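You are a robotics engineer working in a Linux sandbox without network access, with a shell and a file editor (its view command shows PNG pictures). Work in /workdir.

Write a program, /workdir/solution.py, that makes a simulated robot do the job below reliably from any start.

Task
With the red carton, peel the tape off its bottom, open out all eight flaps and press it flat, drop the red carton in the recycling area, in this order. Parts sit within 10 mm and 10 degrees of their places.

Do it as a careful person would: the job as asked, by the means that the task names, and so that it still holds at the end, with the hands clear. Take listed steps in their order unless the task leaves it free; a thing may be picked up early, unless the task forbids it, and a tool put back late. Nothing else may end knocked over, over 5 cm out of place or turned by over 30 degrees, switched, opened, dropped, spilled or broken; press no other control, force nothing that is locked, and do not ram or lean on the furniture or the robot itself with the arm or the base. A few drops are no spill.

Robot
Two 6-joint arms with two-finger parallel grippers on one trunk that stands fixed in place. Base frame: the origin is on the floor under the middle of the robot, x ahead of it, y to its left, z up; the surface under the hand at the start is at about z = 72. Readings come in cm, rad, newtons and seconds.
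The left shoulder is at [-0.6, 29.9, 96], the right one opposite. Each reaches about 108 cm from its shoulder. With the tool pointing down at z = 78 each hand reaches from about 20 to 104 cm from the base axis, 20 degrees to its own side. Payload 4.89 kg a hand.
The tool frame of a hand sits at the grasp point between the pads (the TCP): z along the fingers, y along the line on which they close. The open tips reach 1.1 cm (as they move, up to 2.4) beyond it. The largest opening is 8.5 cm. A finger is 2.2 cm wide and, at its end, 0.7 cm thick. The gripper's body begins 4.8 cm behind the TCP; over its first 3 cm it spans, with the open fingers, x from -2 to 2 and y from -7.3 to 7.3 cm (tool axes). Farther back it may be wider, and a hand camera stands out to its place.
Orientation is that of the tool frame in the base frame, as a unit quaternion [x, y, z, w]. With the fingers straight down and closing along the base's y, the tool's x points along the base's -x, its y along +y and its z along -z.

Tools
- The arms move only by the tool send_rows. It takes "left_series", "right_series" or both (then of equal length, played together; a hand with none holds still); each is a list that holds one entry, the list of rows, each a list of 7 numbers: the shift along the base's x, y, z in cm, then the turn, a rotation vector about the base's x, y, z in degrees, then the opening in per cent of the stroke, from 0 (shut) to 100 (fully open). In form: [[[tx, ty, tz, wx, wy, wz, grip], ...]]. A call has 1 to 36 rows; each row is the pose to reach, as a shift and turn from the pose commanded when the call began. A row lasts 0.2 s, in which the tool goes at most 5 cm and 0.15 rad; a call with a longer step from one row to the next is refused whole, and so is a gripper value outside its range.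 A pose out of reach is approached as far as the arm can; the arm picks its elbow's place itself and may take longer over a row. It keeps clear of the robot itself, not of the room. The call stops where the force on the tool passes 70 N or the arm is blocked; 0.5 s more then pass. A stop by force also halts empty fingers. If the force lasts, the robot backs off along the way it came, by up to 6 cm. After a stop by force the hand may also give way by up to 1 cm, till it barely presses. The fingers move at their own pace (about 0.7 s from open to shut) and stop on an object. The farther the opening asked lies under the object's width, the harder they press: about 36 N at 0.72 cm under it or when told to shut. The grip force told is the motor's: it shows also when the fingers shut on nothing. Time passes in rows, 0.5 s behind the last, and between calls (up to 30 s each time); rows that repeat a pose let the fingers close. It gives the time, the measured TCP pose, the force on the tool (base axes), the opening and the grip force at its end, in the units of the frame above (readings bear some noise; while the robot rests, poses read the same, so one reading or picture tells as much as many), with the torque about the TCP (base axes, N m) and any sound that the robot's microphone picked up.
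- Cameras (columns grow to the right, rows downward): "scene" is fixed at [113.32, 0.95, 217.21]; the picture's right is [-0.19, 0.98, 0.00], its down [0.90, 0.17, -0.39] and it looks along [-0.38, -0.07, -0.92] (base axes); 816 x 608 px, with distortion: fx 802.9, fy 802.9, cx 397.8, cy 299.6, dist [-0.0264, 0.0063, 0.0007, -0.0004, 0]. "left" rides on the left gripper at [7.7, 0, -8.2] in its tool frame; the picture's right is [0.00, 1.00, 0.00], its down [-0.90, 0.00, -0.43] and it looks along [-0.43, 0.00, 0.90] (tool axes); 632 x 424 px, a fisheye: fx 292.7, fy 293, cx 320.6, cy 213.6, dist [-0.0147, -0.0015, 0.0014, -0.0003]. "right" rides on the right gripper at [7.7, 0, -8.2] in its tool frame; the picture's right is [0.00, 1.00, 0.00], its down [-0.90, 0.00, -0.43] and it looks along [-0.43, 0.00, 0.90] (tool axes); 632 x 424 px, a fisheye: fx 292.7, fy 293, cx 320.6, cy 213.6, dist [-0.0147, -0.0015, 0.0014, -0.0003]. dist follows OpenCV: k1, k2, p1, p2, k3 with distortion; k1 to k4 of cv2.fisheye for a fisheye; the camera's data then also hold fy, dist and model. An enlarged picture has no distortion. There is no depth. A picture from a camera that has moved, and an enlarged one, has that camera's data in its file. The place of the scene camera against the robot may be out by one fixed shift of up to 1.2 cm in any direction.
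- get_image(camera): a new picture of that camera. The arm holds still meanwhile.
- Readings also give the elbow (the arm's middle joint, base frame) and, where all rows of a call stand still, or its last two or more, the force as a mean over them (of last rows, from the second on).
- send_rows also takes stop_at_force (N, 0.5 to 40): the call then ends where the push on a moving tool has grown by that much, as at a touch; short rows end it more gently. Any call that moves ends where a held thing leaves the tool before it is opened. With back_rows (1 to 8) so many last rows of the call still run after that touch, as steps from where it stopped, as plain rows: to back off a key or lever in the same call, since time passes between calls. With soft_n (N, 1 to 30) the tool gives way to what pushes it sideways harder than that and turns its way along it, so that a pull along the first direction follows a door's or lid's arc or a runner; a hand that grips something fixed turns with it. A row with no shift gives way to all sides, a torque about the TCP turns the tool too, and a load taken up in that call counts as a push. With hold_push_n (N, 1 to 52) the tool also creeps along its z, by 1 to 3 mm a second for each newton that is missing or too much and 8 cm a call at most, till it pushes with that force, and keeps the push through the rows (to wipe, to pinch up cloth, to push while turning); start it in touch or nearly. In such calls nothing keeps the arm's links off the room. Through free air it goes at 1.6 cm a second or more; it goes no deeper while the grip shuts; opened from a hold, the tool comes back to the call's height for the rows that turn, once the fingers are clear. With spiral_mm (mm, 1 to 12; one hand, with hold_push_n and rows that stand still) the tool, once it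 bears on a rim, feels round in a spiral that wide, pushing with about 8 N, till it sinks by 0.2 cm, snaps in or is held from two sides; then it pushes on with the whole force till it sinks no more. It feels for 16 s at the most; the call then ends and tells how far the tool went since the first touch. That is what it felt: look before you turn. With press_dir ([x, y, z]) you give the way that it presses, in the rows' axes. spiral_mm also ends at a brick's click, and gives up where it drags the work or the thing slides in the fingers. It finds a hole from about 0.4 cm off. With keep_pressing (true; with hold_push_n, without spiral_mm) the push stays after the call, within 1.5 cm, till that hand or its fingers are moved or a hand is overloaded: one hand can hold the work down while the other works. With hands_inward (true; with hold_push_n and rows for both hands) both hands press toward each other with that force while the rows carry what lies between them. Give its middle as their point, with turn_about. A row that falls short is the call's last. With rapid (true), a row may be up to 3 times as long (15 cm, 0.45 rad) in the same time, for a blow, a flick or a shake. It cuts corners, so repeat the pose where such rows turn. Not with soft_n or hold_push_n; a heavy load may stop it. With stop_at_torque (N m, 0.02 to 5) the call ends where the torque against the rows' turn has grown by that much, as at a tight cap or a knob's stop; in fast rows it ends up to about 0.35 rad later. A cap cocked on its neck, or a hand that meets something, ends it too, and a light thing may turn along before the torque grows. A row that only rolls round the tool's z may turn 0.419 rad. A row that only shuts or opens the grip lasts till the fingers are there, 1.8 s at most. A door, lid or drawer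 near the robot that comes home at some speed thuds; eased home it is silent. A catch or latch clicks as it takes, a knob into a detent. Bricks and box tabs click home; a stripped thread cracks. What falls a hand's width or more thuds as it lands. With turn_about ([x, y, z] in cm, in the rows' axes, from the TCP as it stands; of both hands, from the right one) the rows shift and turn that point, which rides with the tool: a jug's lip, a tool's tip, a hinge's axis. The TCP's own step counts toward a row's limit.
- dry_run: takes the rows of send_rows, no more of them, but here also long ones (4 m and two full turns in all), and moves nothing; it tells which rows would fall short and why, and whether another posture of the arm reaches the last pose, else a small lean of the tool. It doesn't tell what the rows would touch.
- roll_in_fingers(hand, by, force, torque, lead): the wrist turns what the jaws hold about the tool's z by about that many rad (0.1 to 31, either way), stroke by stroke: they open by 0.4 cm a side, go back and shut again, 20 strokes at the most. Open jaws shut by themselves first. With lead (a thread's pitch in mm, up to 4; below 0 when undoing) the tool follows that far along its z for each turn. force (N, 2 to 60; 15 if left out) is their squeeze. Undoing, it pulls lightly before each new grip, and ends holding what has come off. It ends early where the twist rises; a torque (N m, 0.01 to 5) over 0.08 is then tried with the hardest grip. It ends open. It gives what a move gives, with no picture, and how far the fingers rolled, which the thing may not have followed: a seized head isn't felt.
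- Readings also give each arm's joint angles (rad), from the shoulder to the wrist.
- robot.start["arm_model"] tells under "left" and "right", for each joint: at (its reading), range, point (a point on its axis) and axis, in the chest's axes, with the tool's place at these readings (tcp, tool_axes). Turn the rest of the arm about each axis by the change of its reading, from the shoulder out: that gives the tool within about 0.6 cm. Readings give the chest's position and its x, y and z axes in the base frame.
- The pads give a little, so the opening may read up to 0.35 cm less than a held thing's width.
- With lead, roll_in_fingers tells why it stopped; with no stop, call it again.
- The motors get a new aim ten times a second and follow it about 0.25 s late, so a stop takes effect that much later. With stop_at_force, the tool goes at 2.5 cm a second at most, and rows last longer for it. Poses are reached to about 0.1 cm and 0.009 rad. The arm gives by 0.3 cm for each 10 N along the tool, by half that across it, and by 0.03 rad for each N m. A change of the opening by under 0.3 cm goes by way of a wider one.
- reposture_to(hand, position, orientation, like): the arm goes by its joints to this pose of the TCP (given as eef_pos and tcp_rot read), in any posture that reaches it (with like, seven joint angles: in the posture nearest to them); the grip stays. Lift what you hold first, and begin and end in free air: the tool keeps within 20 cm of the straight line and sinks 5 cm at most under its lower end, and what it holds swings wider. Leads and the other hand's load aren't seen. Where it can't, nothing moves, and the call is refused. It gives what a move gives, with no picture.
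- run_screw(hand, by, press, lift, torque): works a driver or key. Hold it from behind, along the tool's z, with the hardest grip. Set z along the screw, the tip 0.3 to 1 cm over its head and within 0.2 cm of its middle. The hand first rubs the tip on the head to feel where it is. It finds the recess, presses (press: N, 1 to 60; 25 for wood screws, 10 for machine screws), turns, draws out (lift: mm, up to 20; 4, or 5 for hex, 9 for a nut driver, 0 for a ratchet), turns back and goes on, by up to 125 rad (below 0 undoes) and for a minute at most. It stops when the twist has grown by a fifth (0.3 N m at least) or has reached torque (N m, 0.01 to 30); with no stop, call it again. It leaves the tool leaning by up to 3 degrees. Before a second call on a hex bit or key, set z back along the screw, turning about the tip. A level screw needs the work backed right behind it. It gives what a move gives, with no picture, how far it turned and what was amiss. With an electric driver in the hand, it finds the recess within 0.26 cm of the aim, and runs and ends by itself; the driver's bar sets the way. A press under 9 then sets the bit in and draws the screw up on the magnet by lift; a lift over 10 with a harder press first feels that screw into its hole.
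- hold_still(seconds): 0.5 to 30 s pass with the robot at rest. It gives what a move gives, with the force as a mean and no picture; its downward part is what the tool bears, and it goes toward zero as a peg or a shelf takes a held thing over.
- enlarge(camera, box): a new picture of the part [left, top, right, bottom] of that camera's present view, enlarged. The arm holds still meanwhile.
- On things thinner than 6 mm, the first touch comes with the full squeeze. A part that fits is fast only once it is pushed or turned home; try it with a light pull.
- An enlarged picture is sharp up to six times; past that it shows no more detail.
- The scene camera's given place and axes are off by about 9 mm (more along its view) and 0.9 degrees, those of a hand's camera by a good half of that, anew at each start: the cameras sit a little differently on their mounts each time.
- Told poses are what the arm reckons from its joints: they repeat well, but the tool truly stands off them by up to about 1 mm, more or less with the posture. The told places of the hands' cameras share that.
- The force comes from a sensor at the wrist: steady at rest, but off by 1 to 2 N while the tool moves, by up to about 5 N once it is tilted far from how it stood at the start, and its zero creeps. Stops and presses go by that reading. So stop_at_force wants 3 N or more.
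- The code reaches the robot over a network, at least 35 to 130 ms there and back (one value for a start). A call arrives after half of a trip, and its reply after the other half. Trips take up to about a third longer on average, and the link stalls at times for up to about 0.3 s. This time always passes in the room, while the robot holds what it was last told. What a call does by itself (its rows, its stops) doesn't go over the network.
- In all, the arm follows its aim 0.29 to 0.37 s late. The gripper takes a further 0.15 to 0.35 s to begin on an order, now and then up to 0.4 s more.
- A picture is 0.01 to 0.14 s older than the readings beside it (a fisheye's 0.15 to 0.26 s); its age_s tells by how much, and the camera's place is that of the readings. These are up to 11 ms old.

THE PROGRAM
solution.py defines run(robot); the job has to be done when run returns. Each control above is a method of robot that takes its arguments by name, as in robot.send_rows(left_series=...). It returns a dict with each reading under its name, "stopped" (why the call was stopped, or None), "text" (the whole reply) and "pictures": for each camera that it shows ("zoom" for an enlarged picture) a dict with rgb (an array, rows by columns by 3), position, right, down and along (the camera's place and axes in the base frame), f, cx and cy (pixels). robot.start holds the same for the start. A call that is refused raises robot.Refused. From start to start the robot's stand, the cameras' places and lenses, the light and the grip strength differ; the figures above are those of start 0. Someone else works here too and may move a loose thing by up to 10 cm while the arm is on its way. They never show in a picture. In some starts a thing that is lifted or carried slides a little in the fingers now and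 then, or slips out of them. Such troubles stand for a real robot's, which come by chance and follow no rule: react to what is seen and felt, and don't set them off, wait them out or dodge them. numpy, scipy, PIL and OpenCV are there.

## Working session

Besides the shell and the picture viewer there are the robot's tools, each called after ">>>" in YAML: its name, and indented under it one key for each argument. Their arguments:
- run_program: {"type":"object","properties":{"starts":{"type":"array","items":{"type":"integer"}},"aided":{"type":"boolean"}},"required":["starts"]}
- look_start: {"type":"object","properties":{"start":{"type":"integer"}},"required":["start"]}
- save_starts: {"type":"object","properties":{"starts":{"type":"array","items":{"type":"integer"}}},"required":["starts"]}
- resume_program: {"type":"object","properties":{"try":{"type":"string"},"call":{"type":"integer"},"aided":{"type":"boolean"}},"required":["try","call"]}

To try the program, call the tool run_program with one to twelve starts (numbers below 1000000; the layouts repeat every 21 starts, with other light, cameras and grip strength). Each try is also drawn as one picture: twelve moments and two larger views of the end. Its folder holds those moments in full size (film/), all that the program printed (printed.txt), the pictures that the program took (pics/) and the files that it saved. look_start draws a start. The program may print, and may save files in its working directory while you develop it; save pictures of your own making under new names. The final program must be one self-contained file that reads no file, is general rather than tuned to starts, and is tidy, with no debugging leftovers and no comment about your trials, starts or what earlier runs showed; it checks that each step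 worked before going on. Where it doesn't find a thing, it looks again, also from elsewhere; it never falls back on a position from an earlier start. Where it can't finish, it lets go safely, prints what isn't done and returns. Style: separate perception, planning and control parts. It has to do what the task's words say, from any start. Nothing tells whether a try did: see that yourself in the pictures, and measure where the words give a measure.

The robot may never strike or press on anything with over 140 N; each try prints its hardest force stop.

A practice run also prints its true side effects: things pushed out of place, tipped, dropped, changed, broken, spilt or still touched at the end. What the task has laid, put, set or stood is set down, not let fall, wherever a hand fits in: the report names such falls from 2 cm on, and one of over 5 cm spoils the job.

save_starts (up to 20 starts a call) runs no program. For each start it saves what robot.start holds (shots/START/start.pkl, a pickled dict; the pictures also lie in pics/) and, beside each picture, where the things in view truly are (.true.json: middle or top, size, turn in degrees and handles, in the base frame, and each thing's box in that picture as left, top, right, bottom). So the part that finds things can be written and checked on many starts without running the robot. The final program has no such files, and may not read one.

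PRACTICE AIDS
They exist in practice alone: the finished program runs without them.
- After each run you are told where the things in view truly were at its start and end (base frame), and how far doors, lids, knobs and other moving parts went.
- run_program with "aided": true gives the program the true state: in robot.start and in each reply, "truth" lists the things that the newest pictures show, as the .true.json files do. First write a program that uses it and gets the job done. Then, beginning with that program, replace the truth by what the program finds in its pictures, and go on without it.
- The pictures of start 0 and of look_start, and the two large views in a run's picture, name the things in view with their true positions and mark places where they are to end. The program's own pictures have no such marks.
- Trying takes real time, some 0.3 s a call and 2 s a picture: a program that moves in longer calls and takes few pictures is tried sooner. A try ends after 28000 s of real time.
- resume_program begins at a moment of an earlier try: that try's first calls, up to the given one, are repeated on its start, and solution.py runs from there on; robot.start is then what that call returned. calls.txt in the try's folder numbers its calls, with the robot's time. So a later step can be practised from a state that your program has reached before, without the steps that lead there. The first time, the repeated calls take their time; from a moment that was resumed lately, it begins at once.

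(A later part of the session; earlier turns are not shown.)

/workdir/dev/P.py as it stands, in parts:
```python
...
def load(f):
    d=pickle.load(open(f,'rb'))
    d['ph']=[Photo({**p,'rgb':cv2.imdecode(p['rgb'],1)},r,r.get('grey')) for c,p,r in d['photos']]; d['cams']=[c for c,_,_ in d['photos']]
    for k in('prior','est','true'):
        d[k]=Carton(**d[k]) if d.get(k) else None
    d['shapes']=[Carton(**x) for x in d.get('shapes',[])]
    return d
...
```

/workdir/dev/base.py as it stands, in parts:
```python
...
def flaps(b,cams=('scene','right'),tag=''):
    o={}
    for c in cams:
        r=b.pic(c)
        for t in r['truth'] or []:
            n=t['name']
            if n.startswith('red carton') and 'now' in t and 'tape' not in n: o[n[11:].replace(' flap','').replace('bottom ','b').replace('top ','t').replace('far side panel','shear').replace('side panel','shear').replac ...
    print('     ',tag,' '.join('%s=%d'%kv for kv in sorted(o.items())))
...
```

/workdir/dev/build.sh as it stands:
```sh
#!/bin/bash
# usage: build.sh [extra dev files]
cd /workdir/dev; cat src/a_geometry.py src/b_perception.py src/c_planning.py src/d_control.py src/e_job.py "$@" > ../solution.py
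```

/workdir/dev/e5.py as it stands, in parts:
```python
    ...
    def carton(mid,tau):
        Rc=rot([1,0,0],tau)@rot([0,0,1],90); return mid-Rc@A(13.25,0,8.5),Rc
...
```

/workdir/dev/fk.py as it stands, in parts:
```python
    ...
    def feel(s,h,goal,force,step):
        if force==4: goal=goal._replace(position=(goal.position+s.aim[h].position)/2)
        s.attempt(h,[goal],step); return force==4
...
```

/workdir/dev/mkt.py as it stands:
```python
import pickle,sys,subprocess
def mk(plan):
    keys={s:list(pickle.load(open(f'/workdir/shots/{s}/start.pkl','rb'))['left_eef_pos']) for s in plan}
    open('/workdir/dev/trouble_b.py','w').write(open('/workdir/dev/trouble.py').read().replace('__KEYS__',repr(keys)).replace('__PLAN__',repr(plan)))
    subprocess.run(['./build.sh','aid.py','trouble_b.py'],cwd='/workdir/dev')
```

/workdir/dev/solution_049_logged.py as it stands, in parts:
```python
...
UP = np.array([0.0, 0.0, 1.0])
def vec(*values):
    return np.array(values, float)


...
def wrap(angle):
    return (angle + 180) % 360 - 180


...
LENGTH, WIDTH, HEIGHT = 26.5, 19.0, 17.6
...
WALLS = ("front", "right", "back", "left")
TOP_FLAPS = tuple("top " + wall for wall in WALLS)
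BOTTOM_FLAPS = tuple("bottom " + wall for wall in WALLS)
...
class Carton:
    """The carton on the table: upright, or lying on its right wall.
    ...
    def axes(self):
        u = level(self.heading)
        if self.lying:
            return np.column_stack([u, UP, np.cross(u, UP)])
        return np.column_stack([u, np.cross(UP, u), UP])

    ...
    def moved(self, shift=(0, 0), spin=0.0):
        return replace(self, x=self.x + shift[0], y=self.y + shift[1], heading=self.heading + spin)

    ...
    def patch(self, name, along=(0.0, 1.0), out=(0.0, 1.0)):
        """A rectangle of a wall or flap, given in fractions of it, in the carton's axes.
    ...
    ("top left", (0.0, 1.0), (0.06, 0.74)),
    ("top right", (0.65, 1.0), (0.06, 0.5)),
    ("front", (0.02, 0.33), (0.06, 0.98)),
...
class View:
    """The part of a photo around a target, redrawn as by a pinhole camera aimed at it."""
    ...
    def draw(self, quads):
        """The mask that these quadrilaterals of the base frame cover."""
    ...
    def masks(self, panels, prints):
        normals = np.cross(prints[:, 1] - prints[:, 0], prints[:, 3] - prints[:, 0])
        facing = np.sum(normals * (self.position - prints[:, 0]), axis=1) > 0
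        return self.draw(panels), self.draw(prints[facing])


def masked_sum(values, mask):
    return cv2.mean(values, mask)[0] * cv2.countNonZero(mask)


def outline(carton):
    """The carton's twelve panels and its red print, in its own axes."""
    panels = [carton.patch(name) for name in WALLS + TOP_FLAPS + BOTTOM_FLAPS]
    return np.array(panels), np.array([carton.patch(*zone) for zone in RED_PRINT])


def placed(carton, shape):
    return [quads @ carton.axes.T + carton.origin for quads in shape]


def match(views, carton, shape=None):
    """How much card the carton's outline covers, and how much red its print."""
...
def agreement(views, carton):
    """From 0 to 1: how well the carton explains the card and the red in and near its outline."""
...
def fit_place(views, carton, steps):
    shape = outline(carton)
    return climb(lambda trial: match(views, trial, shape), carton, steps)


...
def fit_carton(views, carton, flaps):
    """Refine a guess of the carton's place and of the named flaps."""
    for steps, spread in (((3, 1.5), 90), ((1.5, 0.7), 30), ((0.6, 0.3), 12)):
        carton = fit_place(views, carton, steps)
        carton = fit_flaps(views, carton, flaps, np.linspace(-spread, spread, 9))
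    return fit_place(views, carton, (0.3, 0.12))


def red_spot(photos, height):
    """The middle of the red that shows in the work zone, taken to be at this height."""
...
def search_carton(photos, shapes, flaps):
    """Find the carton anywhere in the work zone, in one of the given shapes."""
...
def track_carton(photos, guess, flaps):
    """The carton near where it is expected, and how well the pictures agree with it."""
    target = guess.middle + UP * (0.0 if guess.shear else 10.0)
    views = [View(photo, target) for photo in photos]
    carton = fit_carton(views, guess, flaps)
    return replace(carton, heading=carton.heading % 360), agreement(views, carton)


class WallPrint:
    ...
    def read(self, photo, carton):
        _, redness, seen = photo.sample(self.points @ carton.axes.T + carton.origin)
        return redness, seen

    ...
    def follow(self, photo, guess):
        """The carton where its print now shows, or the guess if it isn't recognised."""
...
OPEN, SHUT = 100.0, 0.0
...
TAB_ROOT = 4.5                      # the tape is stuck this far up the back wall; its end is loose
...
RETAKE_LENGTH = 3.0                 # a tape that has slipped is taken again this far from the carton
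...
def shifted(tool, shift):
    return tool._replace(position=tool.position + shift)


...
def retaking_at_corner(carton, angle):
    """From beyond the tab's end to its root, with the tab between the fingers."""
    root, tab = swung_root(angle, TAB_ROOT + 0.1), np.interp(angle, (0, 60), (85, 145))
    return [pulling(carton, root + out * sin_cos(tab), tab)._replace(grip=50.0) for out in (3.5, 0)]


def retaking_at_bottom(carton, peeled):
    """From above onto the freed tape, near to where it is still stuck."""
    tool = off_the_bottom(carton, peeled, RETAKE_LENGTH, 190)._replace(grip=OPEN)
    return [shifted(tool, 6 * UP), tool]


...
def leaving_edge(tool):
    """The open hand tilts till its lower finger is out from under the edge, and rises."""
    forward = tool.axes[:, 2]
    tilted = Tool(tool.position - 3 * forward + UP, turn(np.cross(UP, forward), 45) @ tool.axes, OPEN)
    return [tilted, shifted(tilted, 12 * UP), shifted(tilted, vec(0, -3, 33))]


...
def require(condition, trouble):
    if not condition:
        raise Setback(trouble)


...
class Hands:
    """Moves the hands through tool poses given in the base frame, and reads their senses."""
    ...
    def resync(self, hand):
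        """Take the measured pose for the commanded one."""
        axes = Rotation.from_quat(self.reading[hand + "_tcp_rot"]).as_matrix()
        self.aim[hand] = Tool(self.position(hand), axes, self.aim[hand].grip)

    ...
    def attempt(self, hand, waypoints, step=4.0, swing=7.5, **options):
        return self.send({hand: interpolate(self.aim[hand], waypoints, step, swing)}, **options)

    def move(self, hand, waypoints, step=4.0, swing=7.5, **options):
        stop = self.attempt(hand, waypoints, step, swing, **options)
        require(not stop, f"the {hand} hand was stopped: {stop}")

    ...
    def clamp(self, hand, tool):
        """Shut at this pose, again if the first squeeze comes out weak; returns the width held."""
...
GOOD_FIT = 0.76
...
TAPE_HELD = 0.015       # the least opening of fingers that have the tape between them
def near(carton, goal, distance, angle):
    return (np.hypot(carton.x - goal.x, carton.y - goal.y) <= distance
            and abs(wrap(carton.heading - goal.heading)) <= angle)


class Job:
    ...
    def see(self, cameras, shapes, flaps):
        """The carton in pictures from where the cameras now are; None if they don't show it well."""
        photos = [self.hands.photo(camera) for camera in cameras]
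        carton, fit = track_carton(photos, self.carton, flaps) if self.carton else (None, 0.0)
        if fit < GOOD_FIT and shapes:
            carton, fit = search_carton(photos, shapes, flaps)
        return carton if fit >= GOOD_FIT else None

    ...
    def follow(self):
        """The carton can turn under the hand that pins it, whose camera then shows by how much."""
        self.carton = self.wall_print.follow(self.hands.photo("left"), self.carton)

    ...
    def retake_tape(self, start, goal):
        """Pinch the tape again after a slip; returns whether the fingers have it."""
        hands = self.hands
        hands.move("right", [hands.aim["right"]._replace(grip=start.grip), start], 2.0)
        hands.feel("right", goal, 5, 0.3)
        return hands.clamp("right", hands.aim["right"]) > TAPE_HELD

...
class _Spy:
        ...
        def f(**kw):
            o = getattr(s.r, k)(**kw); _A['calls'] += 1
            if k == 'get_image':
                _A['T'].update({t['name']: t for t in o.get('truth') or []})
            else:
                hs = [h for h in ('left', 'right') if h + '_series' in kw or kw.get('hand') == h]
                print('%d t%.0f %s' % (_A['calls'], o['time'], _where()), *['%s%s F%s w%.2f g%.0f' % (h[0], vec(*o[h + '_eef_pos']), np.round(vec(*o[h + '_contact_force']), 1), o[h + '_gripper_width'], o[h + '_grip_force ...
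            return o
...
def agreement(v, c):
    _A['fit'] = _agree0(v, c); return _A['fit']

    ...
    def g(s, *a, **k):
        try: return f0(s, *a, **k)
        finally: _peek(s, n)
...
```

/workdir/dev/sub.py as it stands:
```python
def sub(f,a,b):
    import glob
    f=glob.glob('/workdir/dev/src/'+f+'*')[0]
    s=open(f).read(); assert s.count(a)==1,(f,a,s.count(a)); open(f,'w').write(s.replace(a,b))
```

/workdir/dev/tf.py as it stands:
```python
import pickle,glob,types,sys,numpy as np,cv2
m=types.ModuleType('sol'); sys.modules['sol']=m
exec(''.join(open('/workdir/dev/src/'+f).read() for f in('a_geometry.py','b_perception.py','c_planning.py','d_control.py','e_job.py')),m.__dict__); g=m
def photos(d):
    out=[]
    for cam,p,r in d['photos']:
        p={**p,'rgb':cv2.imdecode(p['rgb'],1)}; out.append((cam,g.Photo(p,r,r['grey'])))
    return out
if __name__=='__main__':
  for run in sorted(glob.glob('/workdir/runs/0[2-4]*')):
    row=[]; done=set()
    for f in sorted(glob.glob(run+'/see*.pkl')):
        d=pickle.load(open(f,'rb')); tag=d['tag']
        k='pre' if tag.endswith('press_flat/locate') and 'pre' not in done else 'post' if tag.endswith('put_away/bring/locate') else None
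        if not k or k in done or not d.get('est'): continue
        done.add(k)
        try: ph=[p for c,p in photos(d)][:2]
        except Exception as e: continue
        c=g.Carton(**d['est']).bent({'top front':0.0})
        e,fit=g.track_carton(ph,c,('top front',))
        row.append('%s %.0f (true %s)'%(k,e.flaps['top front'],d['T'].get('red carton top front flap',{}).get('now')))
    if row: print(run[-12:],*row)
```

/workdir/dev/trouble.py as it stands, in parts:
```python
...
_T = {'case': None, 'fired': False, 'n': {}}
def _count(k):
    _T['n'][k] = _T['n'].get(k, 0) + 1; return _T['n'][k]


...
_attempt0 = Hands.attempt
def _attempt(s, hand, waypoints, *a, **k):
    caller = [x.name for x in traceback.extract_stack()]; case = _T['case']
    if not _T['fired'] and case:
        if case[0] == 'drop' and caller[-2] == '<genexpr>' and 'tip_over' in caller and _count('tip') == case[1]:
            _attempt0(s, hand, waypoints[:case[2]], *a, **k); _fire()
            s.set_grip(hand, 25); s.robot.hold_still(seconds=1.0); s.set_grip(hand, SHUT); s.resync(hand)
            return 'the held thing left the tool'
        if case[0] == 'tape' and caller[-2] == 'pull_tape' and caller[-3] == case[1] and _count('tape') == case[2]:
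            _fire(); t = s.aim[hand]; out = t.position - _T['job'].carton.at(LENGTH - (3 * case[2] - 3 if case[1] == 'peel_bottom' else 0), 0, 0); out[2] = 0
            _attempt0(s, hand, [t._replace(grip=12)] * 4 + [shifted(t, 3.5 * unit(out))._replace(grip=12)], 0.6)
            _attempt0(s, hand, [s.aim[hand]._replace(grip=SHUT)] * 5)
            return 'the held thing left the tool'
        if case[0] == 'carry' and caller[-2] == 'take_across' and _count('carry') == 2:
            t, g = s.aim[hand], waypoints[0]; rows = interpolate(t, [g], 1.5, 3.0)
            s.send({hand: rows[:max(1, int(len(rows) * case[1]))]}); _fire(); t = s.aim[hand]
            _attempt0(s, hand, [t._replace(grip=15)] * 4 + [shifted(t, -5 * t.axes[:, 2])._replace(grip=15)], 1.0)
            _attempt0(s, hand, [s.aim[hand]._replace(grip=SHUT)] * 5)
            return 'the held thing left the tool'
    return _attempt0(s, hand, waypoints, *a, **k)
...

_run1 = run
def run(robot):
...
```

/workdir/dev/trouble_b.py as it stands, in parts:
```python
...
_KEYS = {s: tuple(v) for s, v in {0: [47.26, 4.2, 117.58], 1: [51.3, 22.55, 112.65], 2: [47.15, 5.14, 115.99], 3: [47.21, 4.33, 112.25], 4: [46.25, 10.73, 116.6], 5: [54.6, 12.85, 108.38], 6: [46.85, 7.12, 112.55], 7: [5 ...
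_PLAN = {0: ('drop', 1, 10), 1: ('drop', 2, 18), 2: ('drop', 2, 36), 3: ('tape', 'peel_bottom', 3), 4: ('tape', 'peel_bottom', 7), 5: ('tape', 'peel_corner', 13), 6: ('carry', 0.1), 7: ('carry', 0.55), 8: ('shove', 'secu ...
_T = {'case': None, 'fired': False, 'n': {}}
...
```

```bash
cd /workdir/dev; cat > ed.py <<'EOF'
from sub import sub
sub('d', '''        self.move(hand, [shifted(self.aim[hand], UP * height)] * 2)
        self.resync(hand)
''', '''        """Rise from a surface; losing its touch counts as a lost load and may stop the hand once."""
        way = [shifted(self.aim[hand], UP * height)] * 2
        if self.attempt(hand, way):
            self.move(hand, way)
        self.resync(hand)
''')
sub('e', '''    def retake_tape(self, start, goal):
        """Pinch the tape again after a slip; returns whether the fingers have it."""
        hands = self.hands
        hands.move("right", [hands.aim["right"]._replace(grip=start.grip), start], 2.0)
        hands.feel("right", goal, 5, 0.3)
        return hands.clamp("right", hands.aim["right"]) > TAPE_HELD
''', '''    def retake_tape(self, plan, places):
        """Pinch the tape again after a slip; returns at which of these places, or None."""
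        hands = self.hands
        for place in places:
            self.follow()
            start, goal = plan(self.carton, place)
            hands.move("right", [hands.aim["right"]._replace(grip=start.grip), start], 2.0)
            hands.feel("right", goal, 5, 0.3)
            if hands.clamp("right", hands.aim["right"]) > TAPE_HELD:
                return place
        return None
''')
sub('e', '''                self.follow()
                angle, radius = max(angle - 40, 0), TAB_ROOT + 0.1
                require(self.retake_tape(*retaking_at_corner(self.carton, angle)), "the tape slipped away")
''', '''                angle = self.retake_tape(retaking_at_corner, np.maximum(angle - vec(40, 70, 10), 0))
                require(angle is not None, "the tape slipped away")
                radius = TAB_ROOT + 0.1
''')
sub('e', '''                peeled, length = np.clip(peeled - 4, 0, LENGTH - 4), RETAKE_LENGTH
                if not self.retake_tape(*retaking_at_bottom(self.carton, peeled)):
                    return require(peeled == LENGTH - 4, "the tape slipped away")
''', '''                place = self.retake_tape(retaking_at_bottom, np.clip(peeled - vec(4, 7, 1), 0, LENGTH - 4))
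                if place is None:
                    return require(peeled > LENGTH, "the tape slipped away")
                peeled, length = place, RETAKE_LENGTH
''')
EOF
python3 ed.py && python3 fk.py 0 1 2 | grep -v reposture; for s in 0 1 2 6 7 8 11; do echo "== $s"; grep -A14 TROUBLE ../runs/050_start$s/log.txt | grep '^##' | cut -c1-150 | head -5; done
```

```text
START 0
The red carton lies flat in the recycling area.
time 323 calls 150
START 1
The red carton lies flat in the recycling area.
time 324 calls 150
START 2
The red carton lies flat in the recycling area.
time 324 calls 150
== 0
## TROUBLE ('drop', 1, 10)
## after tip_over model (73.17,-20.76,3.0)U sh0 true (70.92,0.95,1.1)U sh-0 tilt0 z72.0 Tf-70 Tr66 Tb-38 Tl1 Bf90 Br90 Bb90 tape [71.0, 1.0, 72.0] 0.3
## see05 peel_tape/secure/locate 0.3s fit0.88 est (70.35,0.12,1.1)U sh0 Tf-60 Tr60 Tb-54 Tl8
##    true (70.92,0.95,1.1)U sh-0 tilt0 z72.0 Tf-70 Tr66 Tb-38 Tl1 err -0.57 -0.83 0.0
## see06 peel_tape/secure/tip_over/still_there 0.1s fit0.73 est None 
== 1
## TROUBLE ('drop', 2, 18)
## after tip_over model (66.96,-9.84,2.4)U sh0 true (43.63,-6.69,82.8)U sh-0 tilt0 z72.0 Tf-69 Tr65 Tb-36 Tl-0 Bf90 Br90 Bb90 Bl90 tape [43.6, -6.7, 7
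## see05 peel_tape/secure/locate 0.3s fit0.80 est (42.48,-4.86,75.3)U sh0 Tf12 Tr88 Tb-10 Tl94
##    true (43.63,-6.69,82.8)U sh-0 tilt0 z72.0 Tf-69 Tr65 Tb-36 Tl-0 err -1.14 1.83 -7.5
## see06 peel_tape/secure/tip_over/still_there 0.1s fit0.82 est (42.78,-6.36,78.1)U sh0 
== 2
## TROUBLE ('drop', 2, 36)
## after tip_over model (76.51,-19.47,2.0)U sh0 true (60.20,-31.32,138.4)U sh-0 tilt0 z72.0 Tf-72 Tr67 Tb-38 Tl1 Bf90 Br90 Bb90 Bl90 tape [60.2, -31.3
## see05 peel_tape/secure/locate 1.8s fit0.58 est None 
##    true (60.20,-31.32,138.4)U sh-0 tilt0 z72.0 Tf-72 Tr67 Tb-38 Tl1 
## see06 peel_tape/secure/locate 1.7s fit0.57 est None 
== 6
## TROUBLE ('carry', 0.1)
## after carry model (76.88,10.87,180.0)L sh88 true (76.90,11.80,180.0)L sh88 tilt0 z72.0 Tb-0 Bl-0 tape None None
## see23 put_away/locate 0.1s fit0.96 est (76.75,10.99,180.0)L sh88 
## see24 push_home/bring/locate 0.2s fit0.96 est (76.75,10.99,180.0)L sh88 
## see25 push_home/bring/slide/still_there 0.2s fit0.97 est (76.93,10.99,180.0)L sh88 
== 7
## TROUBLE ('carry', 0.55)
## after carry model (71.38,23.37,180.0)L sh88 true (72.00,22.99,181.1)L sh88 tilt0 z72.0 Tb-0 Tl0 Bl0 tape None None
## see23 put_away/locate 0.1s fit0.94 est (71.50,23.37,180.9)L sh88 
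## see24 push_home/bring/locate 0.1s fit0.94 est (71.50,23.49,180.9)L sh88 
## see25 push_home/bring/slide/still_there 0.2s fit0.95 est (71.32,23.49,182.1)L sh88 
== 8
## TROUBLE ('shove', 'secure', 1, (-3, 9), 15)
## see03 peel_tape/secure/tip_over/still_there 0.2s fit0.83 est (74.30,-11.91,19.1)U sh0 
##    true (74.29,-11.97,18.8)U sh-0 tilt0 z72.0 Tf-54 Tr52 Tb-29 Tl0 Bf90 Br90 Bb90 Bl90 err 0.01 0.06 0.3
## after tip_over model (77.30,-20.91,3.5)U sh0 true (74.29,-11.97,18.8)U sh-0 tilt0 z72.0 Tf-54 Tr52 Tb-29 Tl0 Bf90 Br90 Bb90 Bl90 tape [74.3, -12.0,
## see04 peel_tape/secure/locate 0.3s fit0.86 est (74.18,-12.21,19.1)U sh0 Tf-64 Tr22 Tb-24 Tl2
== 11
## TROUBLE ('shove', 'put_away', 2, (8, 5), -10)
## see22 put_away/bring/slide/still_there 0.1s fit0.98 est (73.05,-16.10,130.6)L sh88 
##    true (73.33,-15.67,131.3)L sh88 tilt0 z71.9 Tf-2 Tr2 Tb-0 Tl0 Bf-0 Br0 Bl0 err -0.28 -0.43 -0.8
## after slide model (81.05,-11.10,121.1)L sh88 true (81.34,-10.80,121.5)L sh88 tilt0 z71.9 Tf-3 Tr2 Tb-0 Tl0 Bf-0 Br0 Bl0 tape None None
```

```bash
cd /workdir/dev; for s in 0 1 2; do echo "== $s"; sed -n '/TROUBLE/,/square_up/p' ../runs/050_start$s/log.txt | grep '^##\|STOP\|SOUND\|clamp' | cut -c1-135 | sed 's/peel_tape\/secure\///'; done; grep -A8 TROUBLE ../runs/050_start7/log.txt | cut -c1-140
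```

```text
== 0
## TROUBLE ('drop', 1, 10)
## after tip_over model (73.17,-20.76,3.0)U sh0 true (70.92,0.95,1.1)U sh-0 tilt0 z72.0 Tf-70 Tr66 Tb-38 Tl1 Bf90 Br90 Bb90 tape [71.0,
## see05 locate 0.3s fit0.88 est (70.35,0.12,1.1)U sh0 Tf-60 Tr60 Tb-54 Tl8
##    true (70.92,0.95,1.1)U sh-0 tilt0 z72.0 Tf-70 Tr66 Tb-38 Tl1 err -0.57 -0.83 0.0
## see06 tip_over/still_there 0.1s fit0.73 est None 
##    true (70.92,0.95,1.1)U sh-0 tilt0 z72.0 Tf-70 Tr66 Tb-38 Tl1 Bf90 Br90 Bb90 Bl90 
## after tip_over model (70.35,0.12,1.1)U sh0 true (70.92,0.95,1.1)U sh-0 tilt0 z72.0 Tf-70 Tr66 Tb-38 Tl1 Bf90 Br90 Bb90 Bl90 tape [71
## see07 locate 0.2s fit0.86 est (70.65,0.52,1.0)U sh0 Tf-60 Tr60 Tb-54 Tl8
##    true (70.92,0.95,1.1)U sh-0 tilt0 z72.0 Tf-70 Tr66 Tb-38 Tl1 err -0.27 -0.43 -0.1
## see08 tip_over/still_there 0.1s fit0.78 est (70.53,0.52,0.6)U sh0 
##    true (70.92,0.95,1.1)U sh-0 tilt0 z72.0 Tf-70 Tr66 Tb-38 Tl1 Bf90 Br90 Bb90 Bl90 err -0.39 -0.43 -0.5
## see09 tip_over/still_there 0.1s fit0.86 est (70.65,0.40,1.0)U sh0 
##    true (70.92,0.95,1.1)U sh-0 tilt0 z72.0 Tf-70 Tr66 Tb-38 Tl1 Bf90 Br90 Bb90 Bl90 err -0.27 -0.55 -0.1
44 t54 tip_over/clamp r[70.5  10.18 94.69] F[ 0.  -0.4 -0.9] w0.29 g31   
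## after tip_over model (69.38,-19.12,137.0)L sh0 true (69.30,-19.00,137.0)L sh0 tilt0 z72.0 Tf-70 Tr64 Tb-38 Tl-20 Bf90 Br90 Bb90 Bl90
## see10 locate 0.3s fit0.89 est (69.25,-19.93,137.8)L sh0 Tf-64 Tr64 Tb-42 Tl-18
##    true (69.36,-19.05,137.0)L sh-0 tilt0 z72.0 Tb-38 Tl-20 Bl90 err -0.10 -0.87 0.8
## see11 hold_down/still_there 0.2s fit0.92 est (69.13,-19.80,137.1)L sh0 
##    true (69.36,-19.05,137.0)L sh-0 tilt0 z72.0 Tr64 Tb-38 Tl-20 Br90 Bl90 err -0.22 -0.75 0.1
== 1
## TROUBLE ('drop', 2, 18)
## after tip_over model (66.96,-9.84,2.4)U sh0 true (43.63,-6.69,82.8)U sh-0 tilt0 z72.0 Tf-69 Tr65 Tb-36 Tl-0 Bf90 Br90 Bb90 Bl90 tape
## see05 locate 0.3s fit0.80 est (42.48,-4.86,75.3)U sh0 Tf12 Tr88 Tb-10 Tl94
##    true (43.63,-6.69,82.8)U sh-0 tilt0 z72.0 Tf-69 Tr65 Tb-36 Tl-0 err -1.14 1.83 -7.5
## see06 tip_over/still_there 0.1s fit0.82 est (42.78,-6.36,78.1)U sh0 
##    true (43.63,-6.69,82.8)U sh-0 tilt0 z72.0 Tf-69 Tr65 Tb-36 Tl-0 Bf90 Br90 Bb90 Bl90 err -0.84 0.33 -4.7
33 t44 tip_over/feel r[38.48 -3.76 99.86] F[ 0.6  0.  -0.5] w8.51 g0 STOP stopped in row 12 (right hand): the force on
## after tip_over model (42.48,-4.86,75.3)U sh0 true (43.63,-6.69,82.8)U sh-0 tilt0 z72.0 Tf-69 Tr65 Tb-36 Tl4 Bf90 Br90 Bb90 Bl90 tape
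## see07 locate 0.3s fit0.80 est (43.98,-6.36,82.2)U sh0 Tf-75 Tr86 Tb-33 Tl87
##    true (43.63,-6.69,82.8)U sh-0 tilt0 z72.0 Tf-69 Tr65 Tb-36 Tl4 Bf90 err 0.36 0.33 -0.6
## see08 tip_over/still_there 0.1s fit0.79 est (43.86,-6.36,80.9)U sh0 
##    true (43.63,-6.69,82.8)U sh-0 tilt0 z72.0 Tf-69 Tr65 Tb-36 Tl4 Bf90 Br90 Bb90 Bl90 err 0.24 0.33 -1.8
44 t54 tip_over/feel r[39.96 -5.73 99.42] F[1.1 0.3 1.5] w8.51 g0 STOP stopped in row 13 (right hand): the force on th
## after tip_over model (43.98,-6.36,82.2)U sh0 true (43.53,-6.88,82.7)U sh-0 tilt0 z72.0 Tf-70 Tr65 Tb-36 Tl5 Bf90 Br90 Bb90 Bl90 tape
## see09 locate 0.2s fit0.86 est (43.98,-6.36,82.2)U sh0 Tf-75 Tr94 Tb-33 Tl4
##    true (43.53,-6.88,82.7)U sh-0 tilt0 z72.0 Tf-70 Tr65 Tb-36 Tl5 Bf90 Br90 err 0.46 0.52 -0.5
## see10 tip_over/still_there 0.1s fit0.79 est (43.68,-6.08,81.0)U sh0 
##    true (43.53,-6.88,82.7)U sh-0 tilt0 z72.0 Tf-70 Tr65 Tb-36 Tl5 Bf90 Br90 Bb90 Bl90 err 0.16 0.80 -1.7
## see11 tip_over/still_there 0.1s fit0.87 est (43.98,-6.24,80.9)U sh0 
##    true (43.53,-6.88,82.7)U sh-0 tilt0 z72.0 Tf-70 Tr65 Tb-36 Tl5 Bf90 Br90 Bb90 Bl90 err 0.46 0.64 -1.8
59 t72 tip_over/clamp r[34.43 -4.99 94.76] F[ 1.5  0.4 -0.6] w0.28 g34   
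## after tip_over model (66.50,-7.38,137.0)L sh0 true (66.90,-7.80,137.0)L sh0 tilt0 z72.0 Tf-70 Tr63 Tb-36 Tl-20 Bf90 Br90 Bb90 Bl90 t
## see12 locate 0.3s fit0.89 est (66.62,-7.89,135.7)L sh0 Tf-68 Tr94 Tb-33 Tl-12
##    true (66.96,-7.85,137.0)L sh-0 tilt0 z72.0 Tb-36 Tl-20 Br90 Bl90 err -0.34 -0.04 -1.3
## see13 hold_down/still_there 0.2s fit0.93 est (66.92,-8.47,137.5)L sh0 
##    true (66.96,-7.85,137.0)L sh-0 tilt0 z72.0 Tr63 Tb-36 Tl-20 Br90 Bl90 err -0.04 -0.62 0.5
== 2
## TROUBLE ('drop', 2, 36)
## after tip_over model (76.51,-19.47,2.0)U sh0 true (60.20,-31.32,138.4)U sh-0 tilt0 z72.0 Tf-72 Tr67 Tb-38 Tl1 Bf90 Br90 Bb90 Bl90 ta
## see05 locate 1.8s fit0.58 est None 
##    true (60.20,-31.32,138.4)U sh-0 tilt0 z72.0 Tf-72 Tr67 Tb-38 Tl1 
## see06 locate 1.7s fit0.57 est None 
##    true (60.20,-31.32,138.4)U sh-0 tilt0 z72.0 Tf-72 Tr67 Tb-38 Tl1 
## see07 locate 1.6s fit0.59 est (59.59,-30.19,138.0)U sh0 Tf-60 Tr80 Tb-27 Tl0
##    true (60.17,-31.35,138.7)U sh0 tilt0 z72.0 Tf-72 Tr67 Tb-38 Tl1 err -0.58 1.16 -0.7
## see08 tip_over/still_there 0.1s fit0.76 est (59.89,-30.89,137.5)U sh0 
##    true (60.20,-31.32,138.4)U sh-0 tilt0 z72.0 Tf-72 Tr67 Tb-38 Tl1 Bf90 Br90 Bb90 Bl90 err -0.30 0.43 -1.0
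## see09 tip_over/still_there 0.1s fit0.77 est (59.59,-30.13,137.3)U sh0 
##    true (60.20,-31.32,138.4)U sh-0 tilt0 z72.0 Tf-72 Tr67 Tb-38 Tl1 Bf90 Br90 Bb90 Bl90 err -0.60 1.19 -1.2
49 t69 tip_over/clamp r[ 53.17 -37.33  94.65] F[0.2 0.2 0.3] w0.29 g16   
## after tip_over model (73.12,-18.38,137.0)L sh0 true (74.10,-19.20,137.0)L sh0 tilt0 z72.0 Tf-71 Tr64 Tb-38 Tl-20 Bf90 Br90 Bb90 Bl90
## see10 locate 0.3s fit0.90 est (73.83,-18.89,137.7)L sh0 Tf-72 Tr64 Tb-34 Tl-20
##    true (74.16,-19.25,137.0)L sh-0 tilt0 z72.0 Tb-38 Tl-20 Bl90 err -0.33 0.36 0.6
## see11 hold_down/still_there 0.2s fit0.94 est (74.35,-19.29,137.7)L sh0 
##    true (74.16,-19.25,137.0)L sh-0 tilt0 z72.0 Tr64 Tb-38 Tl-20 Br90 Bl90 err 0.19 -0.04 0.6
## TROUBLE ('carry', 0.55)
200 t346 put_away/carry/take_across l[45.27 19.6  76.68] F[ 0.9 -8.2 -6.2] w1.28 g1   
201 t348 put_away/carry/take_across l[45.22 19.63 76.66] F[ 0.6 -8.  -5. ] w0.68 g38   
202 t351 put_away/carry/take_across l[50.49 23.33 72.76] F[  0.7 -10.   -5.2] w0.68 g39   
203 t353 put_away/carry l[50.5  23.34 72.77] F[ 0.2 -9.8 -5. ] w8.47 g0   
204 t358 put_away/carry l[ 47.39  20.39 106.77] F[ 0.6 -4.  -3.6] w8.47 g0   
205 t362 put_away/carry l[ 48.05  20.34 110.01] F[ 0.2  0.1 -0.3] w8.47 g0   
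## after carry model (71.38,23.37,180.0)L sh88 true (72.00,22.99,181.1)L sh88 tilt0 z72.0 Tb-0 Tl0 Bl0 tape None None
208 t364 put_away/locate/travel l[ 50.5   28.18 117.28] F[ 0.5 -1.7 -1.5] w8.47 g0 r[ 53.59 -11.88 121.5 ] F[1.5 1.  0.6] w8.47 g0   
```

```bash
cd /workdir/dev; cat > an.py <<'EOF'
from tf import *
def tile(views,cs):
    out=[]
    for v in views:
        im=np.dstack([np.clip(-v.card,0,1)*120+40,np.clip(v.card,0,1)*160+40,np.clip(v.card,0,1)*160+40]); im[...,1]*=1-0.8*v.red; im=im.astype(np.uint8).copy()
        for c,col in cs:
            if c is None: continue
            m_=v.masks(*g.placed(c,g.outline(c)))[0]
            cv2.drawContours(im,cv2.findContours(m_,cv2.RETR_LIST,cv2.CHAIN_APPROX_NONE)[0],-1,col,1)
        out.append(im)
    return np.hstack(out)
if __name__=='__main__':
  rows=[]
  for run,n in [a.split(':') for a in sys.argv[1:]]:
    d=pickle.load(open(f'/workdir/runs/{run}/see{n}.pkl','rb')); ph=[p for c,p in photos(d)]; ph=ph[:2]
    t=g.Carton(**d['true']); views=[g.View(p,t.middle+10*g.UP) for p in ph]
    e,fit=g.search_carton(ph,(g.UPRIGHT,),g.TOP_FLAPS); e2,f2=g.track_carton(ph,t,g.TOP_FLAPS)
    print(run,n,'true agr %.2f'%g.agreement(views,t),'track %.2f'%f2,'search %.2f'%fit,np.round([e.x-t.x,e.y-t.y,g.wrap(e.heading-t.heading)],1),{k[4]:round(e.flaps[k]) for k in g.TOP_FLAPS})
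    rows.append(tile(views,[(t,(0,255,0)),(e,(255,255,255))]))
  while len(rows)%2: rows.append(rows[0]*0)
  cv2.imwrite('/workdir/v/m.jpg',np.vstack([np.hstack(rows[i:i+2]) for i in range(0,len(rows),2)]))
EOF
python3 an.py 050_start2:05 050_start2:06 050_start1:05 050_start0:06
```

```text
050_start2 05 true agr 0.74 track 0.75 search 0.74 [-0.1  1.1  0.5] {'f': -52, 'r': 66, 'b': -24, 'l': -2}
050_start2 06 true agr 0.76 track 0.76 search 0.76 [ 0.1  0.7 -1.1] {'f': -42, 'r': 76, 'b': -39, 'l': -3}
050_start1 05 true agr 0.82 track 0.83 search 0.82 [ 0.   0.9 -0.9] {'f': -70, 'r': 90, 'b': -15, 'l': 0}
050_start0 06 true agr 0.52 track 0.83 search 0.46 [  6.   -6.3 115.6] {'f': -26, 'r': -10, 'b': 0, 'l': 75}
```

View /workdir/v/m.jpg

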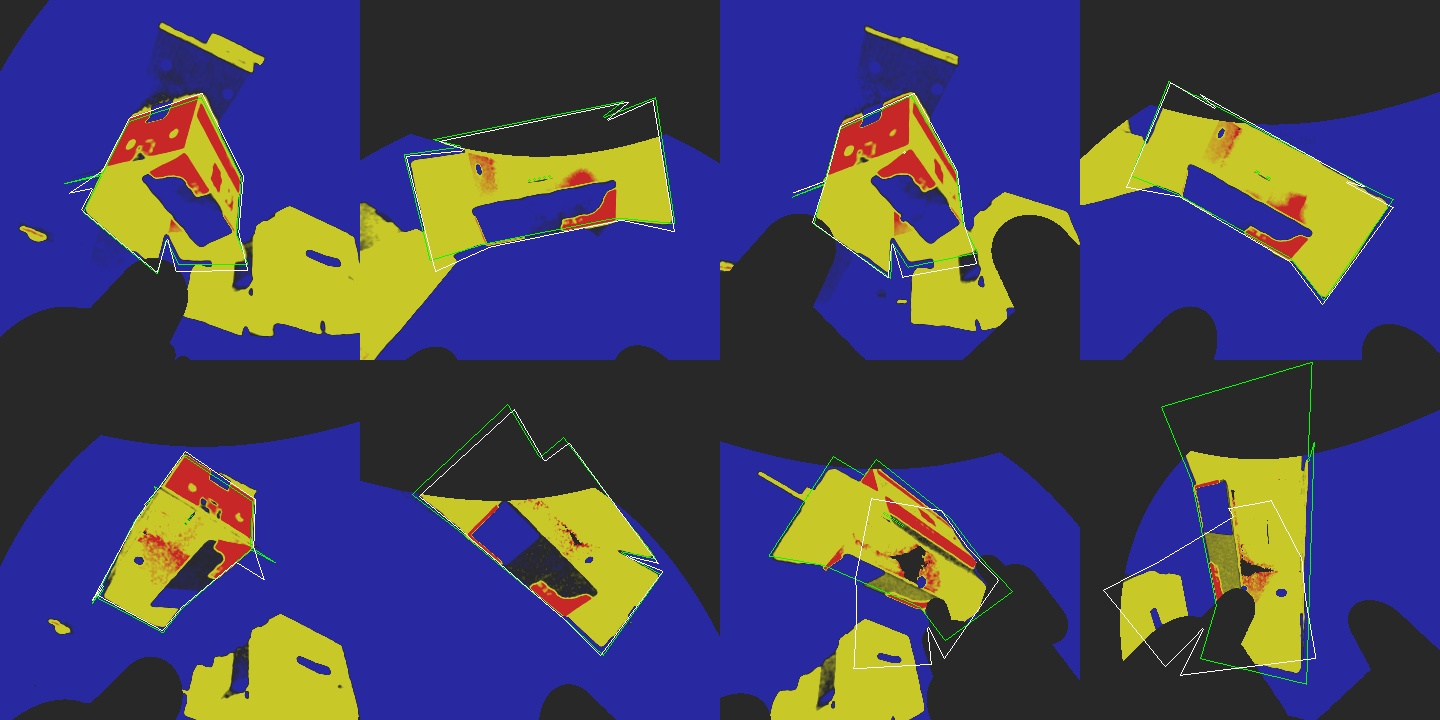

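```bash
cd /workdir/dev; nproc; cat > ag.py <<'EOF'
from tf import *
from multiprocessing import Pool
from dataclasses import replace
cv2.setNumThreads(1)
def parts(views,carton):
    quads=g.placed(carton,g.outline(carton)); lab=g.placed(carton,[carton.patch('top right')[None]])[0]
    hit=mi=ml=mo=rh=rn=0
    for view in views:
        card,red=view.masks(*quads); near=cv2.dilate(card,np.ones((view.size//14,)*2,np.uint8)); L=view.draw(lab)
        hit+=g.masked_sum(np.maximum(view.card,0),card); mi+=g.masked_sum(np.maximum(-view.card,0),card-L); ml+=g.masked_sum(np.maximum(-view.card,0),L)
        mo+=g.masked_sum(np.maximum(view.card,0),near-card); rh+=g.masked_sum(view.red,red); rn+=g.masked_sum(view.red,near)
    r=min(1,rh/(0.65*rn+30)); return hit/(hit+mi+ml+mo+1)*r, hit/(hit+mi+mo+1)*r, r
def ev(ph,c): return parts([g.View(p,c.middle+g.UP*(0 if c.shear else 10)) for p in ph],c)
def one(f):
    d=pickle.load(open(f,'rb'))
    if 'shapes' not in d or not (d['est'] or d['true']): return []
    try: P=photos(d)
    except Exception: return []
    P=[x for x in P if x[0]!='scene']; ph=[p for c,p in P][:2]
    t=g.Carton(**(d['est'] or d['true']))
    if d['true'] and not g.near(t,g.Carton(**d['true']),2,5): t=g.Carton(**d['true'])
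    if t.shear>45: t=replace(t,shear=88.5)
    else: t=replace(t,shear=0.0)
    kind=('flat' if t.shear else 'lying' if t.lying else 'up')+('_loc' if d['tag'].endswith('locate') else '_still')
    fl=d['flaps']; c,_=g.track_carton(ph,t,fl); out=[(f,kind,'ok',ev(ph,c))]
    wr=[t.moved((0,0),a) for a in (90,180,270)]+[t.moved(s) for s in ((18,0),(0,18),(-18,0),(0,-18))] if kind.endswith('loc') else [t.moved(s) for s in ((10,0),(0,10),(-10,0),(0,-10))]
    if kind.endswith('loc') and not t.shear: wr+=[replace(t,lying=not t.lying,heading=t.heading+a) for a in (0,90,180,270)]
    for w in wr:
        e,_=g.track_carton(ph,w,fl)
        if e.lying!=t.lying or not g.near(e,c,3,10): out.append((f,kind,'bad',ev(ph,e),(round(e.x-c.x,1),round(e.y-c.y,1),round(g.wrap(e.heading-c.heading)),e.lying)))
    return out
if __name__=='__main__':
    fs=sorted(glob.glob('/workdir/runs/050*/see*.pkl'))+sorted(glob.glob('/workdir/runs/049*/see0*.pkl'))+sorted(glob.glob('/workdir/runs/028*/see0*.pkl'))
    R=sum(Pool(4).map(one,fs,4),[]); pickle.dump(R,open('ag.pkl','wb'))
    for k in sorted({r[1] for r in R}):
        ok=[r for r in R if r[1]==k and r[2]=='ok']; bad=[r for r in R if r[1]==k and r[2]=='bad']
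        print(k,len(ok),len(bad))
        for i,n in enumerate(('old','new')): print('  ',n,'ok',np.round(sorted(r[3][i] for r in ok)[:6],2),'bad',np.round(sorted(r[3][i] for r in bad)[::-1][:6],2))
        for r in sorted(bad,key=lambda r:-r[3][1])[:2]: print('     ',r[0][-22:],np.round(r[3],2),r[4])
EOF
timeout 560 python3 ag.py
```

```text
2
flat_loc 100 286
   old ok [0.93 0.93 0.93 0.94 0.94 0.94] bad [0.72 0.48 0.48 0.48 0.48 0.47]
   new ok [0.94 0.94 0.94 0.94 0.94 0.94] bad [0.72 0.49 0.49 0.48 0.48 0.48]
      s/050_start9/see22.pkl [0.72 0.72 0.98] (np.float64(-7.7), np.float64(7.7), -1, True)
      s/050_start1/see22.pkl [0.46 0.49 0.64] (np.float64(3.0), np.float64(1.5), 50, True)
flat_still 53 2
   old ok [0.95 0.95 0.95 0.95 0.95 0.95] bad [0.81 0.7 ]
   new ok [0.95 0.95 0.95 0.95 0.95 0.95] bad [0.81 0.73]
      /050_start11/see22.pkl [0.81 0.81 0.93] (np.float64(-2.8), np.float64(3.5), 0, True)
      /050_start10/see20.pkl [0.7  0.73 0.95] (np.float64(8.0), np.float64(-5.2), 1, True)
lying_loc 35 245
   old ok [0.85 0.85 0.86 0.86 0.87 0.87] bad [0.88 0.88 0.88 0.88 0.88 0.88]
   new ok [0.86 0.86 0.86 0.87 0.87 0.87] bad [0.9 0.9 0.9 0.9 0.9 0.9]
      049_start105/see05.pkl [0.88 0.9  1.  ] (np.float64(6.0), np.float64(6.3), -179, True)
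      /028_start18/see05.pkl [0.87 0.9  1.  ] (np.float64(6.0), np.float64(6.8), -178, True)
lying_still 36 0
   old ok [0.88 0.9  0.9  0.91 0.91 0.92] bad []
   new ok [0.89 0.9  0.9  0.91 0.91 0.92] bad []
up_loc 41 276
   old ok [0.75 0.76 0.79 0.8  0.81 0.81] bad [0.86 0.86 0.86 0.86 0.81 0.8 ]
   new ok [0.86 0.87 0.88 0.89 0.89 0.89] bad [0.86 0.86 0.86 0.86 0.81 0.8 ]
      s/050_start0/see07.pkl [0.86 0.86 0.99] (np.float64(0.3), np.float64(0.0), -180, False)
      s/050_start0/see07.pkl [0.86 0.86 0.99] (np.float64(0.3), np.float64(0.0), -180, False)
up_still 74 1
   old ok [0.76 0.77 0.78 0.78 0.79 0.79] bad [0.67]
   new ok [0.84 0.84 0.84 0.84 0.85 0.85] bad [0.68]
      s/050_start8/see03.pkl [0.67 0.68 0.86] (np.float64(1.1), np.float64(2.6), -18, False)
```

```bash
cd /workdir/dev; cat > ed.py <<'EOF'
from sub import sub
sub('a', '''# A flap is shut at 90''', '''PANELS = WALLS + TOP_FLAPS + BOTTOM_FLAPS
# A flap is shut at 90''')
sub('b', '''    ("back", (0.02, 0.98), (0.06, 0.98)),
)
''', '''    ("back", (0.02, 0.98), (0.06, 0.98)),
)
LABELLED_FLAP = "top right"     # mostly covered by a white label
''')
sub('b', '''for name in WALLS + TOP_FLAPS + BOTTOM_FLAPS]''', '''for name in PANELS]''')
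sub('b', '''    hit, missed, red_hit, red_near = np.zeros(4)
''', '''    label = quads[0][[PANELS.index(LABELLED_FLAP)]]
    hit, missed, red_hit, red_near = np.zeros(4)
''')
sub('b', '''np.maximum(-view.card, 0), card)''', '''np.maximum(-view.card, 0), card - view.draw(label))''')
sub('e', '''        if fit < GOOD_FIT and shapes:
''', '''        # An upright carton is searched for afresh, as it looks much alike from either end.
        if shapes and (fit < GOOD_FIT or not carton.lying):
''')
EOF
python3 ed.py; cat > sr.py <<'EOF'
from tf import *
from multiprocessing import Pool
cv2.setNumThreads(1)
def one(f):
    d=pickle.load(open(f,'rb'))
    if 'shapes' not in d or not (d['est'] or d['true']) or not d['tag'].endswith('secure/locate'): return None
    try: ph=[p for c,p in photos(d)][:2]
    except Exception: return None
    t=g.Carton(**(d['true'] or d['est'])); sh=[g.Carton(**s) for s in d['shapes']]
    r=[g.search_carton(ph,(s,),g.TOP_FLAPS) for s in sh]; e,fit=max(r,key=lambda p:p[1])
    return f[-24:],t.lying,e.lying==t.lying and g.near(e,t,2,5),round(fit,2),round(min(x[1] for x in r),2),np.round([e.x-t.x,e.y-t.y,g.wrap(e.heading-t.heading)],1),{k[4]:round(e.flaps[k]-t.flaps[k]) for k in ('top left',)}
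if __name__=='__main__':
    fs=sum([sorted(glob.glob(f'/workdir/runs/{r}*/see[01]*.pkl')) for r in ('050','049','048','045','028')],[])
    R=[r for r in Pool(2).map(one,fs,4) if r]
    for ly in (False,True):
        X=[r for r in R if r[1]==ly]; print('lying',ly,len(X),'ok',sum(r[2] for r in X),'min fit',min(r[3] for r in X),'max other',max(r[4] for r in X),'Tl err',max(abs(r[6]['l']) for r in X))
        for r in X:
            if not r[2] or (not ly and abs(r[6]['l'])>20): print('  ',r)
EOF
timeout 570 python3 sr.py
```

```text
lying False 48 ok 47 min fit 0.86 max other 0.64 Tl err 71
   ('uns/050_start0/see02.pkl', np.False_, np.True_, np.float64(0.89), np.float64(0.44), array([ 0.9, -0.4,  0.2]), {'l': 22})
   ('uns/050_start0/see07.pkl', np.False_, np.False_, np.float64(0.86), np.float64(0.45), array([  0.7,  -0.6, 179.6]), {'l': 71})
   ('uns/050_start4/see02.pkl', np.False_, np.True_, np.float64(0.91), np.float64(0.5), array([0.3, 0.3, 0.2]), {'l': 25})
   ('ns/028_start13/see02.pkl', np.False_, np.True_, np.float64(0.88), np.float64(0.41), array([ 0.1,  0. , -0.1]), {'l': 25})
lying True 42 ok 42 min fit 0.86 max other 0.68 Tl err 13
```

```bash
cd /workdir/dev; cat > sr2.py <<'EOF'
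from tf import *
from multiprocessing import Pool
from dataclasses import replace
cv2.setNumThreads(1)
def one(f):
    d=pickle.load(open(f,'rb'))
    if 'shapes' not in d or not (d['est'] or d['true']) or not d['tag'].endswith('secure/locate'): return None
    try: ph=[p for c,p in photos(d)][:2]
    except Exception: return None
    t=g.Carton(**(d['true'] or d['est'])); shape=[g.Carton(**s) for s in d['shapes']][int(t.lying)]
    spot=g.red_spot(ph,14.0); rough=[g.View(p,spot,size=110,radius=50.0) for p in ph]
    gs=[g.fit_place(rough,replace(shape,x=spot[0],y=spot[1],heading=h),(4,2)) for h in range(0,360,30)]
    gs.sort(key=lambda x:-g.match(rough,x)); C=[g.fit_carton(rough,x,g.TOP_FLAPS) for x in gs[:6]]
    ok=[abs(g.wrap(c.heading-t.heading))<20 for c in C]; M=np.array([g.match(rough,c) for c in C]); A=np.array([g.agreement(rough,c) for c in C]); ok=np.array(ok)
    r=lambda S:round(S[ok].max()/S[~ok].max(),2) if ok.any() and (~ok).any() else 9 if ok.any() else 0
    return f[-22:],bool(t.lying),int(np.argmax(ok)),r(M),r(A),r(M*A)
if __name__=='__main__':
    fs=sum([sorted(glob.glob(f'/workdir/runs/{r}*/see[01]*.pkl')) for r in ('050','049','048')],[])
    R=[r for r in Pool(2).map(one,fs,4) if r]
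    for ly in (False,True):
        X=[r for r in R if r[1]==ly]; print('lying',ly,len(X),'ranks',sorted(r[2] for r in X)[-6:])
        for i,n in ((3,'match'),(4,'agree'),(5,'prod')): print('  ',n,[float(x) for x in sorted(r[i] for r in X)[:8]])
        print([r for r in X if r[2]>0])
EOF
timeout 570 python3 sr2.py
```

```text
lying False 32 ranks [0, 0, 0, 0, 0, 5]
   match [0.98, 1.0, 1.0, 1.0, 1.01, 1.01, 1.04, 1.06]
   agree [1.08, 1.08, 1.13, 1.21, 1.32, 1.39, 1.4, 1.41]
   prod [1.08, 1.09, 1.11, 1.22, 1.32, 1.45, 1.47, 1.52]
[('s/050_start0/see07.pkl', False, 5, np.float64(1.0), np.float64(1.08), np.float64(1.08))]
lying True 26 ranks [0, 0, 0, 0, 0, 0]
   match [1.08, 1.09, 1.09, 1.09, 1.1, 1.11, 1.12, 1.12]
   agree [0.95, 0.96, 0.96, 0.97, 0.97, 0.98, 0.98, 0.98]
   prod [1.04, 1.05, 1.06, 1.07, 1.07, 1.08, 1.09, 1.09]
[]
```

```bash
cd /workdir/dev; cat > ed.py <<'EOF'
from sub import sub
sub('b', '''        guesses = [fit_place(rough, replace(shape, x=spot[0], y=spot[1], heading=heading), (4, 2))
                   for heading in range(0, 360, 30)]
        guesses.sort(key=lambda guess: -match(rough, guess))
        best = max((fit_carton(rough, guess, flaps) for guess in guesses[:3]),
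                   key=lambda guess: match(rough, guess))
''', '''        guesses = [fit_place(rough, replace(shape, x=spot[0], y=spot[1], heading=heading), (4, 2))
                   for heading in range(0, 360, 30)]
        best = max((fit_carton(rough, guess, flaps) for guess in guesses),
                   key=lambda guess: match(rough, guess) * agreement(rough, guess))
''')
EOF
python3 ed.py; sed -i "s/('050','049','048','045','028')/('050','049','048','028')/" sr.py; time timeout 575 python3 sr.py
```

```text
lying False 44 ok 44 min fit 0.86 max other 0.64 Tl err 25
   ('uns/050_start0/see02.pkl', np.False_, np.True_, np.float64(0.89), np.float64(0.57), array([ 0.9, -0.4,  0.2]), {'l': 22})
   ('uns/050_start4/see02.pkl', np.False_, np.True_, np.float64(0.91), np.float64(0.56), array([0.3, 0.3, 0.2]), {'l': 25})
   ('ns/028_start13/see02.pkl', np.False_, np.True_, np.float64(0.88), np.float64(0.56), array([ 0.1,  0. , -0.1]), {'l': 25})
lying True 38 ok 38 min fit 0.86 max other 0.7 Tl err 12
real	2m28.249s
user	4m52.633s
sys	0m1.488s
```

```bash
cd /workdir/dev; python3 - <<'EOF'
s=open('trouble.py').read()
a="""            _attempt0(s, hand, [t._replace(grip=15)] * 4 + [shifted(t, -5 * t.axes[:, 2])._replace(grip=15)], 1.0)
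"""
b="""            aw = leaving_edge(t)[0]
            _attempt0(s, hand, [t._replace(grip=OPEN)] * 4 + [shifted(aw, -2 * t.axes[:, 2])], 2.0, 5); _attempt0(s, hand, [shifted(aw, 4 * UP), shifted(t, 3 * UP)._replace(grip=OPEN)], 2.0, 5)
"""
assert a in s; s=s.replace(a,b)
s=s.replace("_run1 = run","""_clamp0 = Hands.clamp
def _clamp(s, hand, tool):
    case = _T['case']
    if case and case[0] == 'tape' and len(case) > 3 and _T['fired'] and _count('miss') == 1:
        print('## TROUBLE miss'); _attempt0(s, hand, [shifted(tool, 7 * UP)], 1.0); return _clamp0(s, hand, shifted(tool, 7 * UP))
    return _clamp0(s, hand, tool)
Hands.clamp = _clamp

_run1 = run""")
open('trouble.py','w').write(s)
from mkt import mk
S=lambda d,a:('shove','secure',1,d,a)
mk({0:S((-10,0),-10), 3:S((-5,-8),8), 2:S((7,7),-15), 5:S((10,1),0), 1:S((-9,-4),12), 4:S((0,10),-20),
    6:('carry',0.15), 7:('carry',0.5), 8:('carry',0.85), 9:('tape','peel_bottom',5,'miss'), 10:('tape','peel_corner',16,'miss'), 11:('drop',2,10)})
EOF
python3 fk.py 0 | tail -2
```

```text
The red carton lies flat in the recycling area.
time 323 calls 150
```

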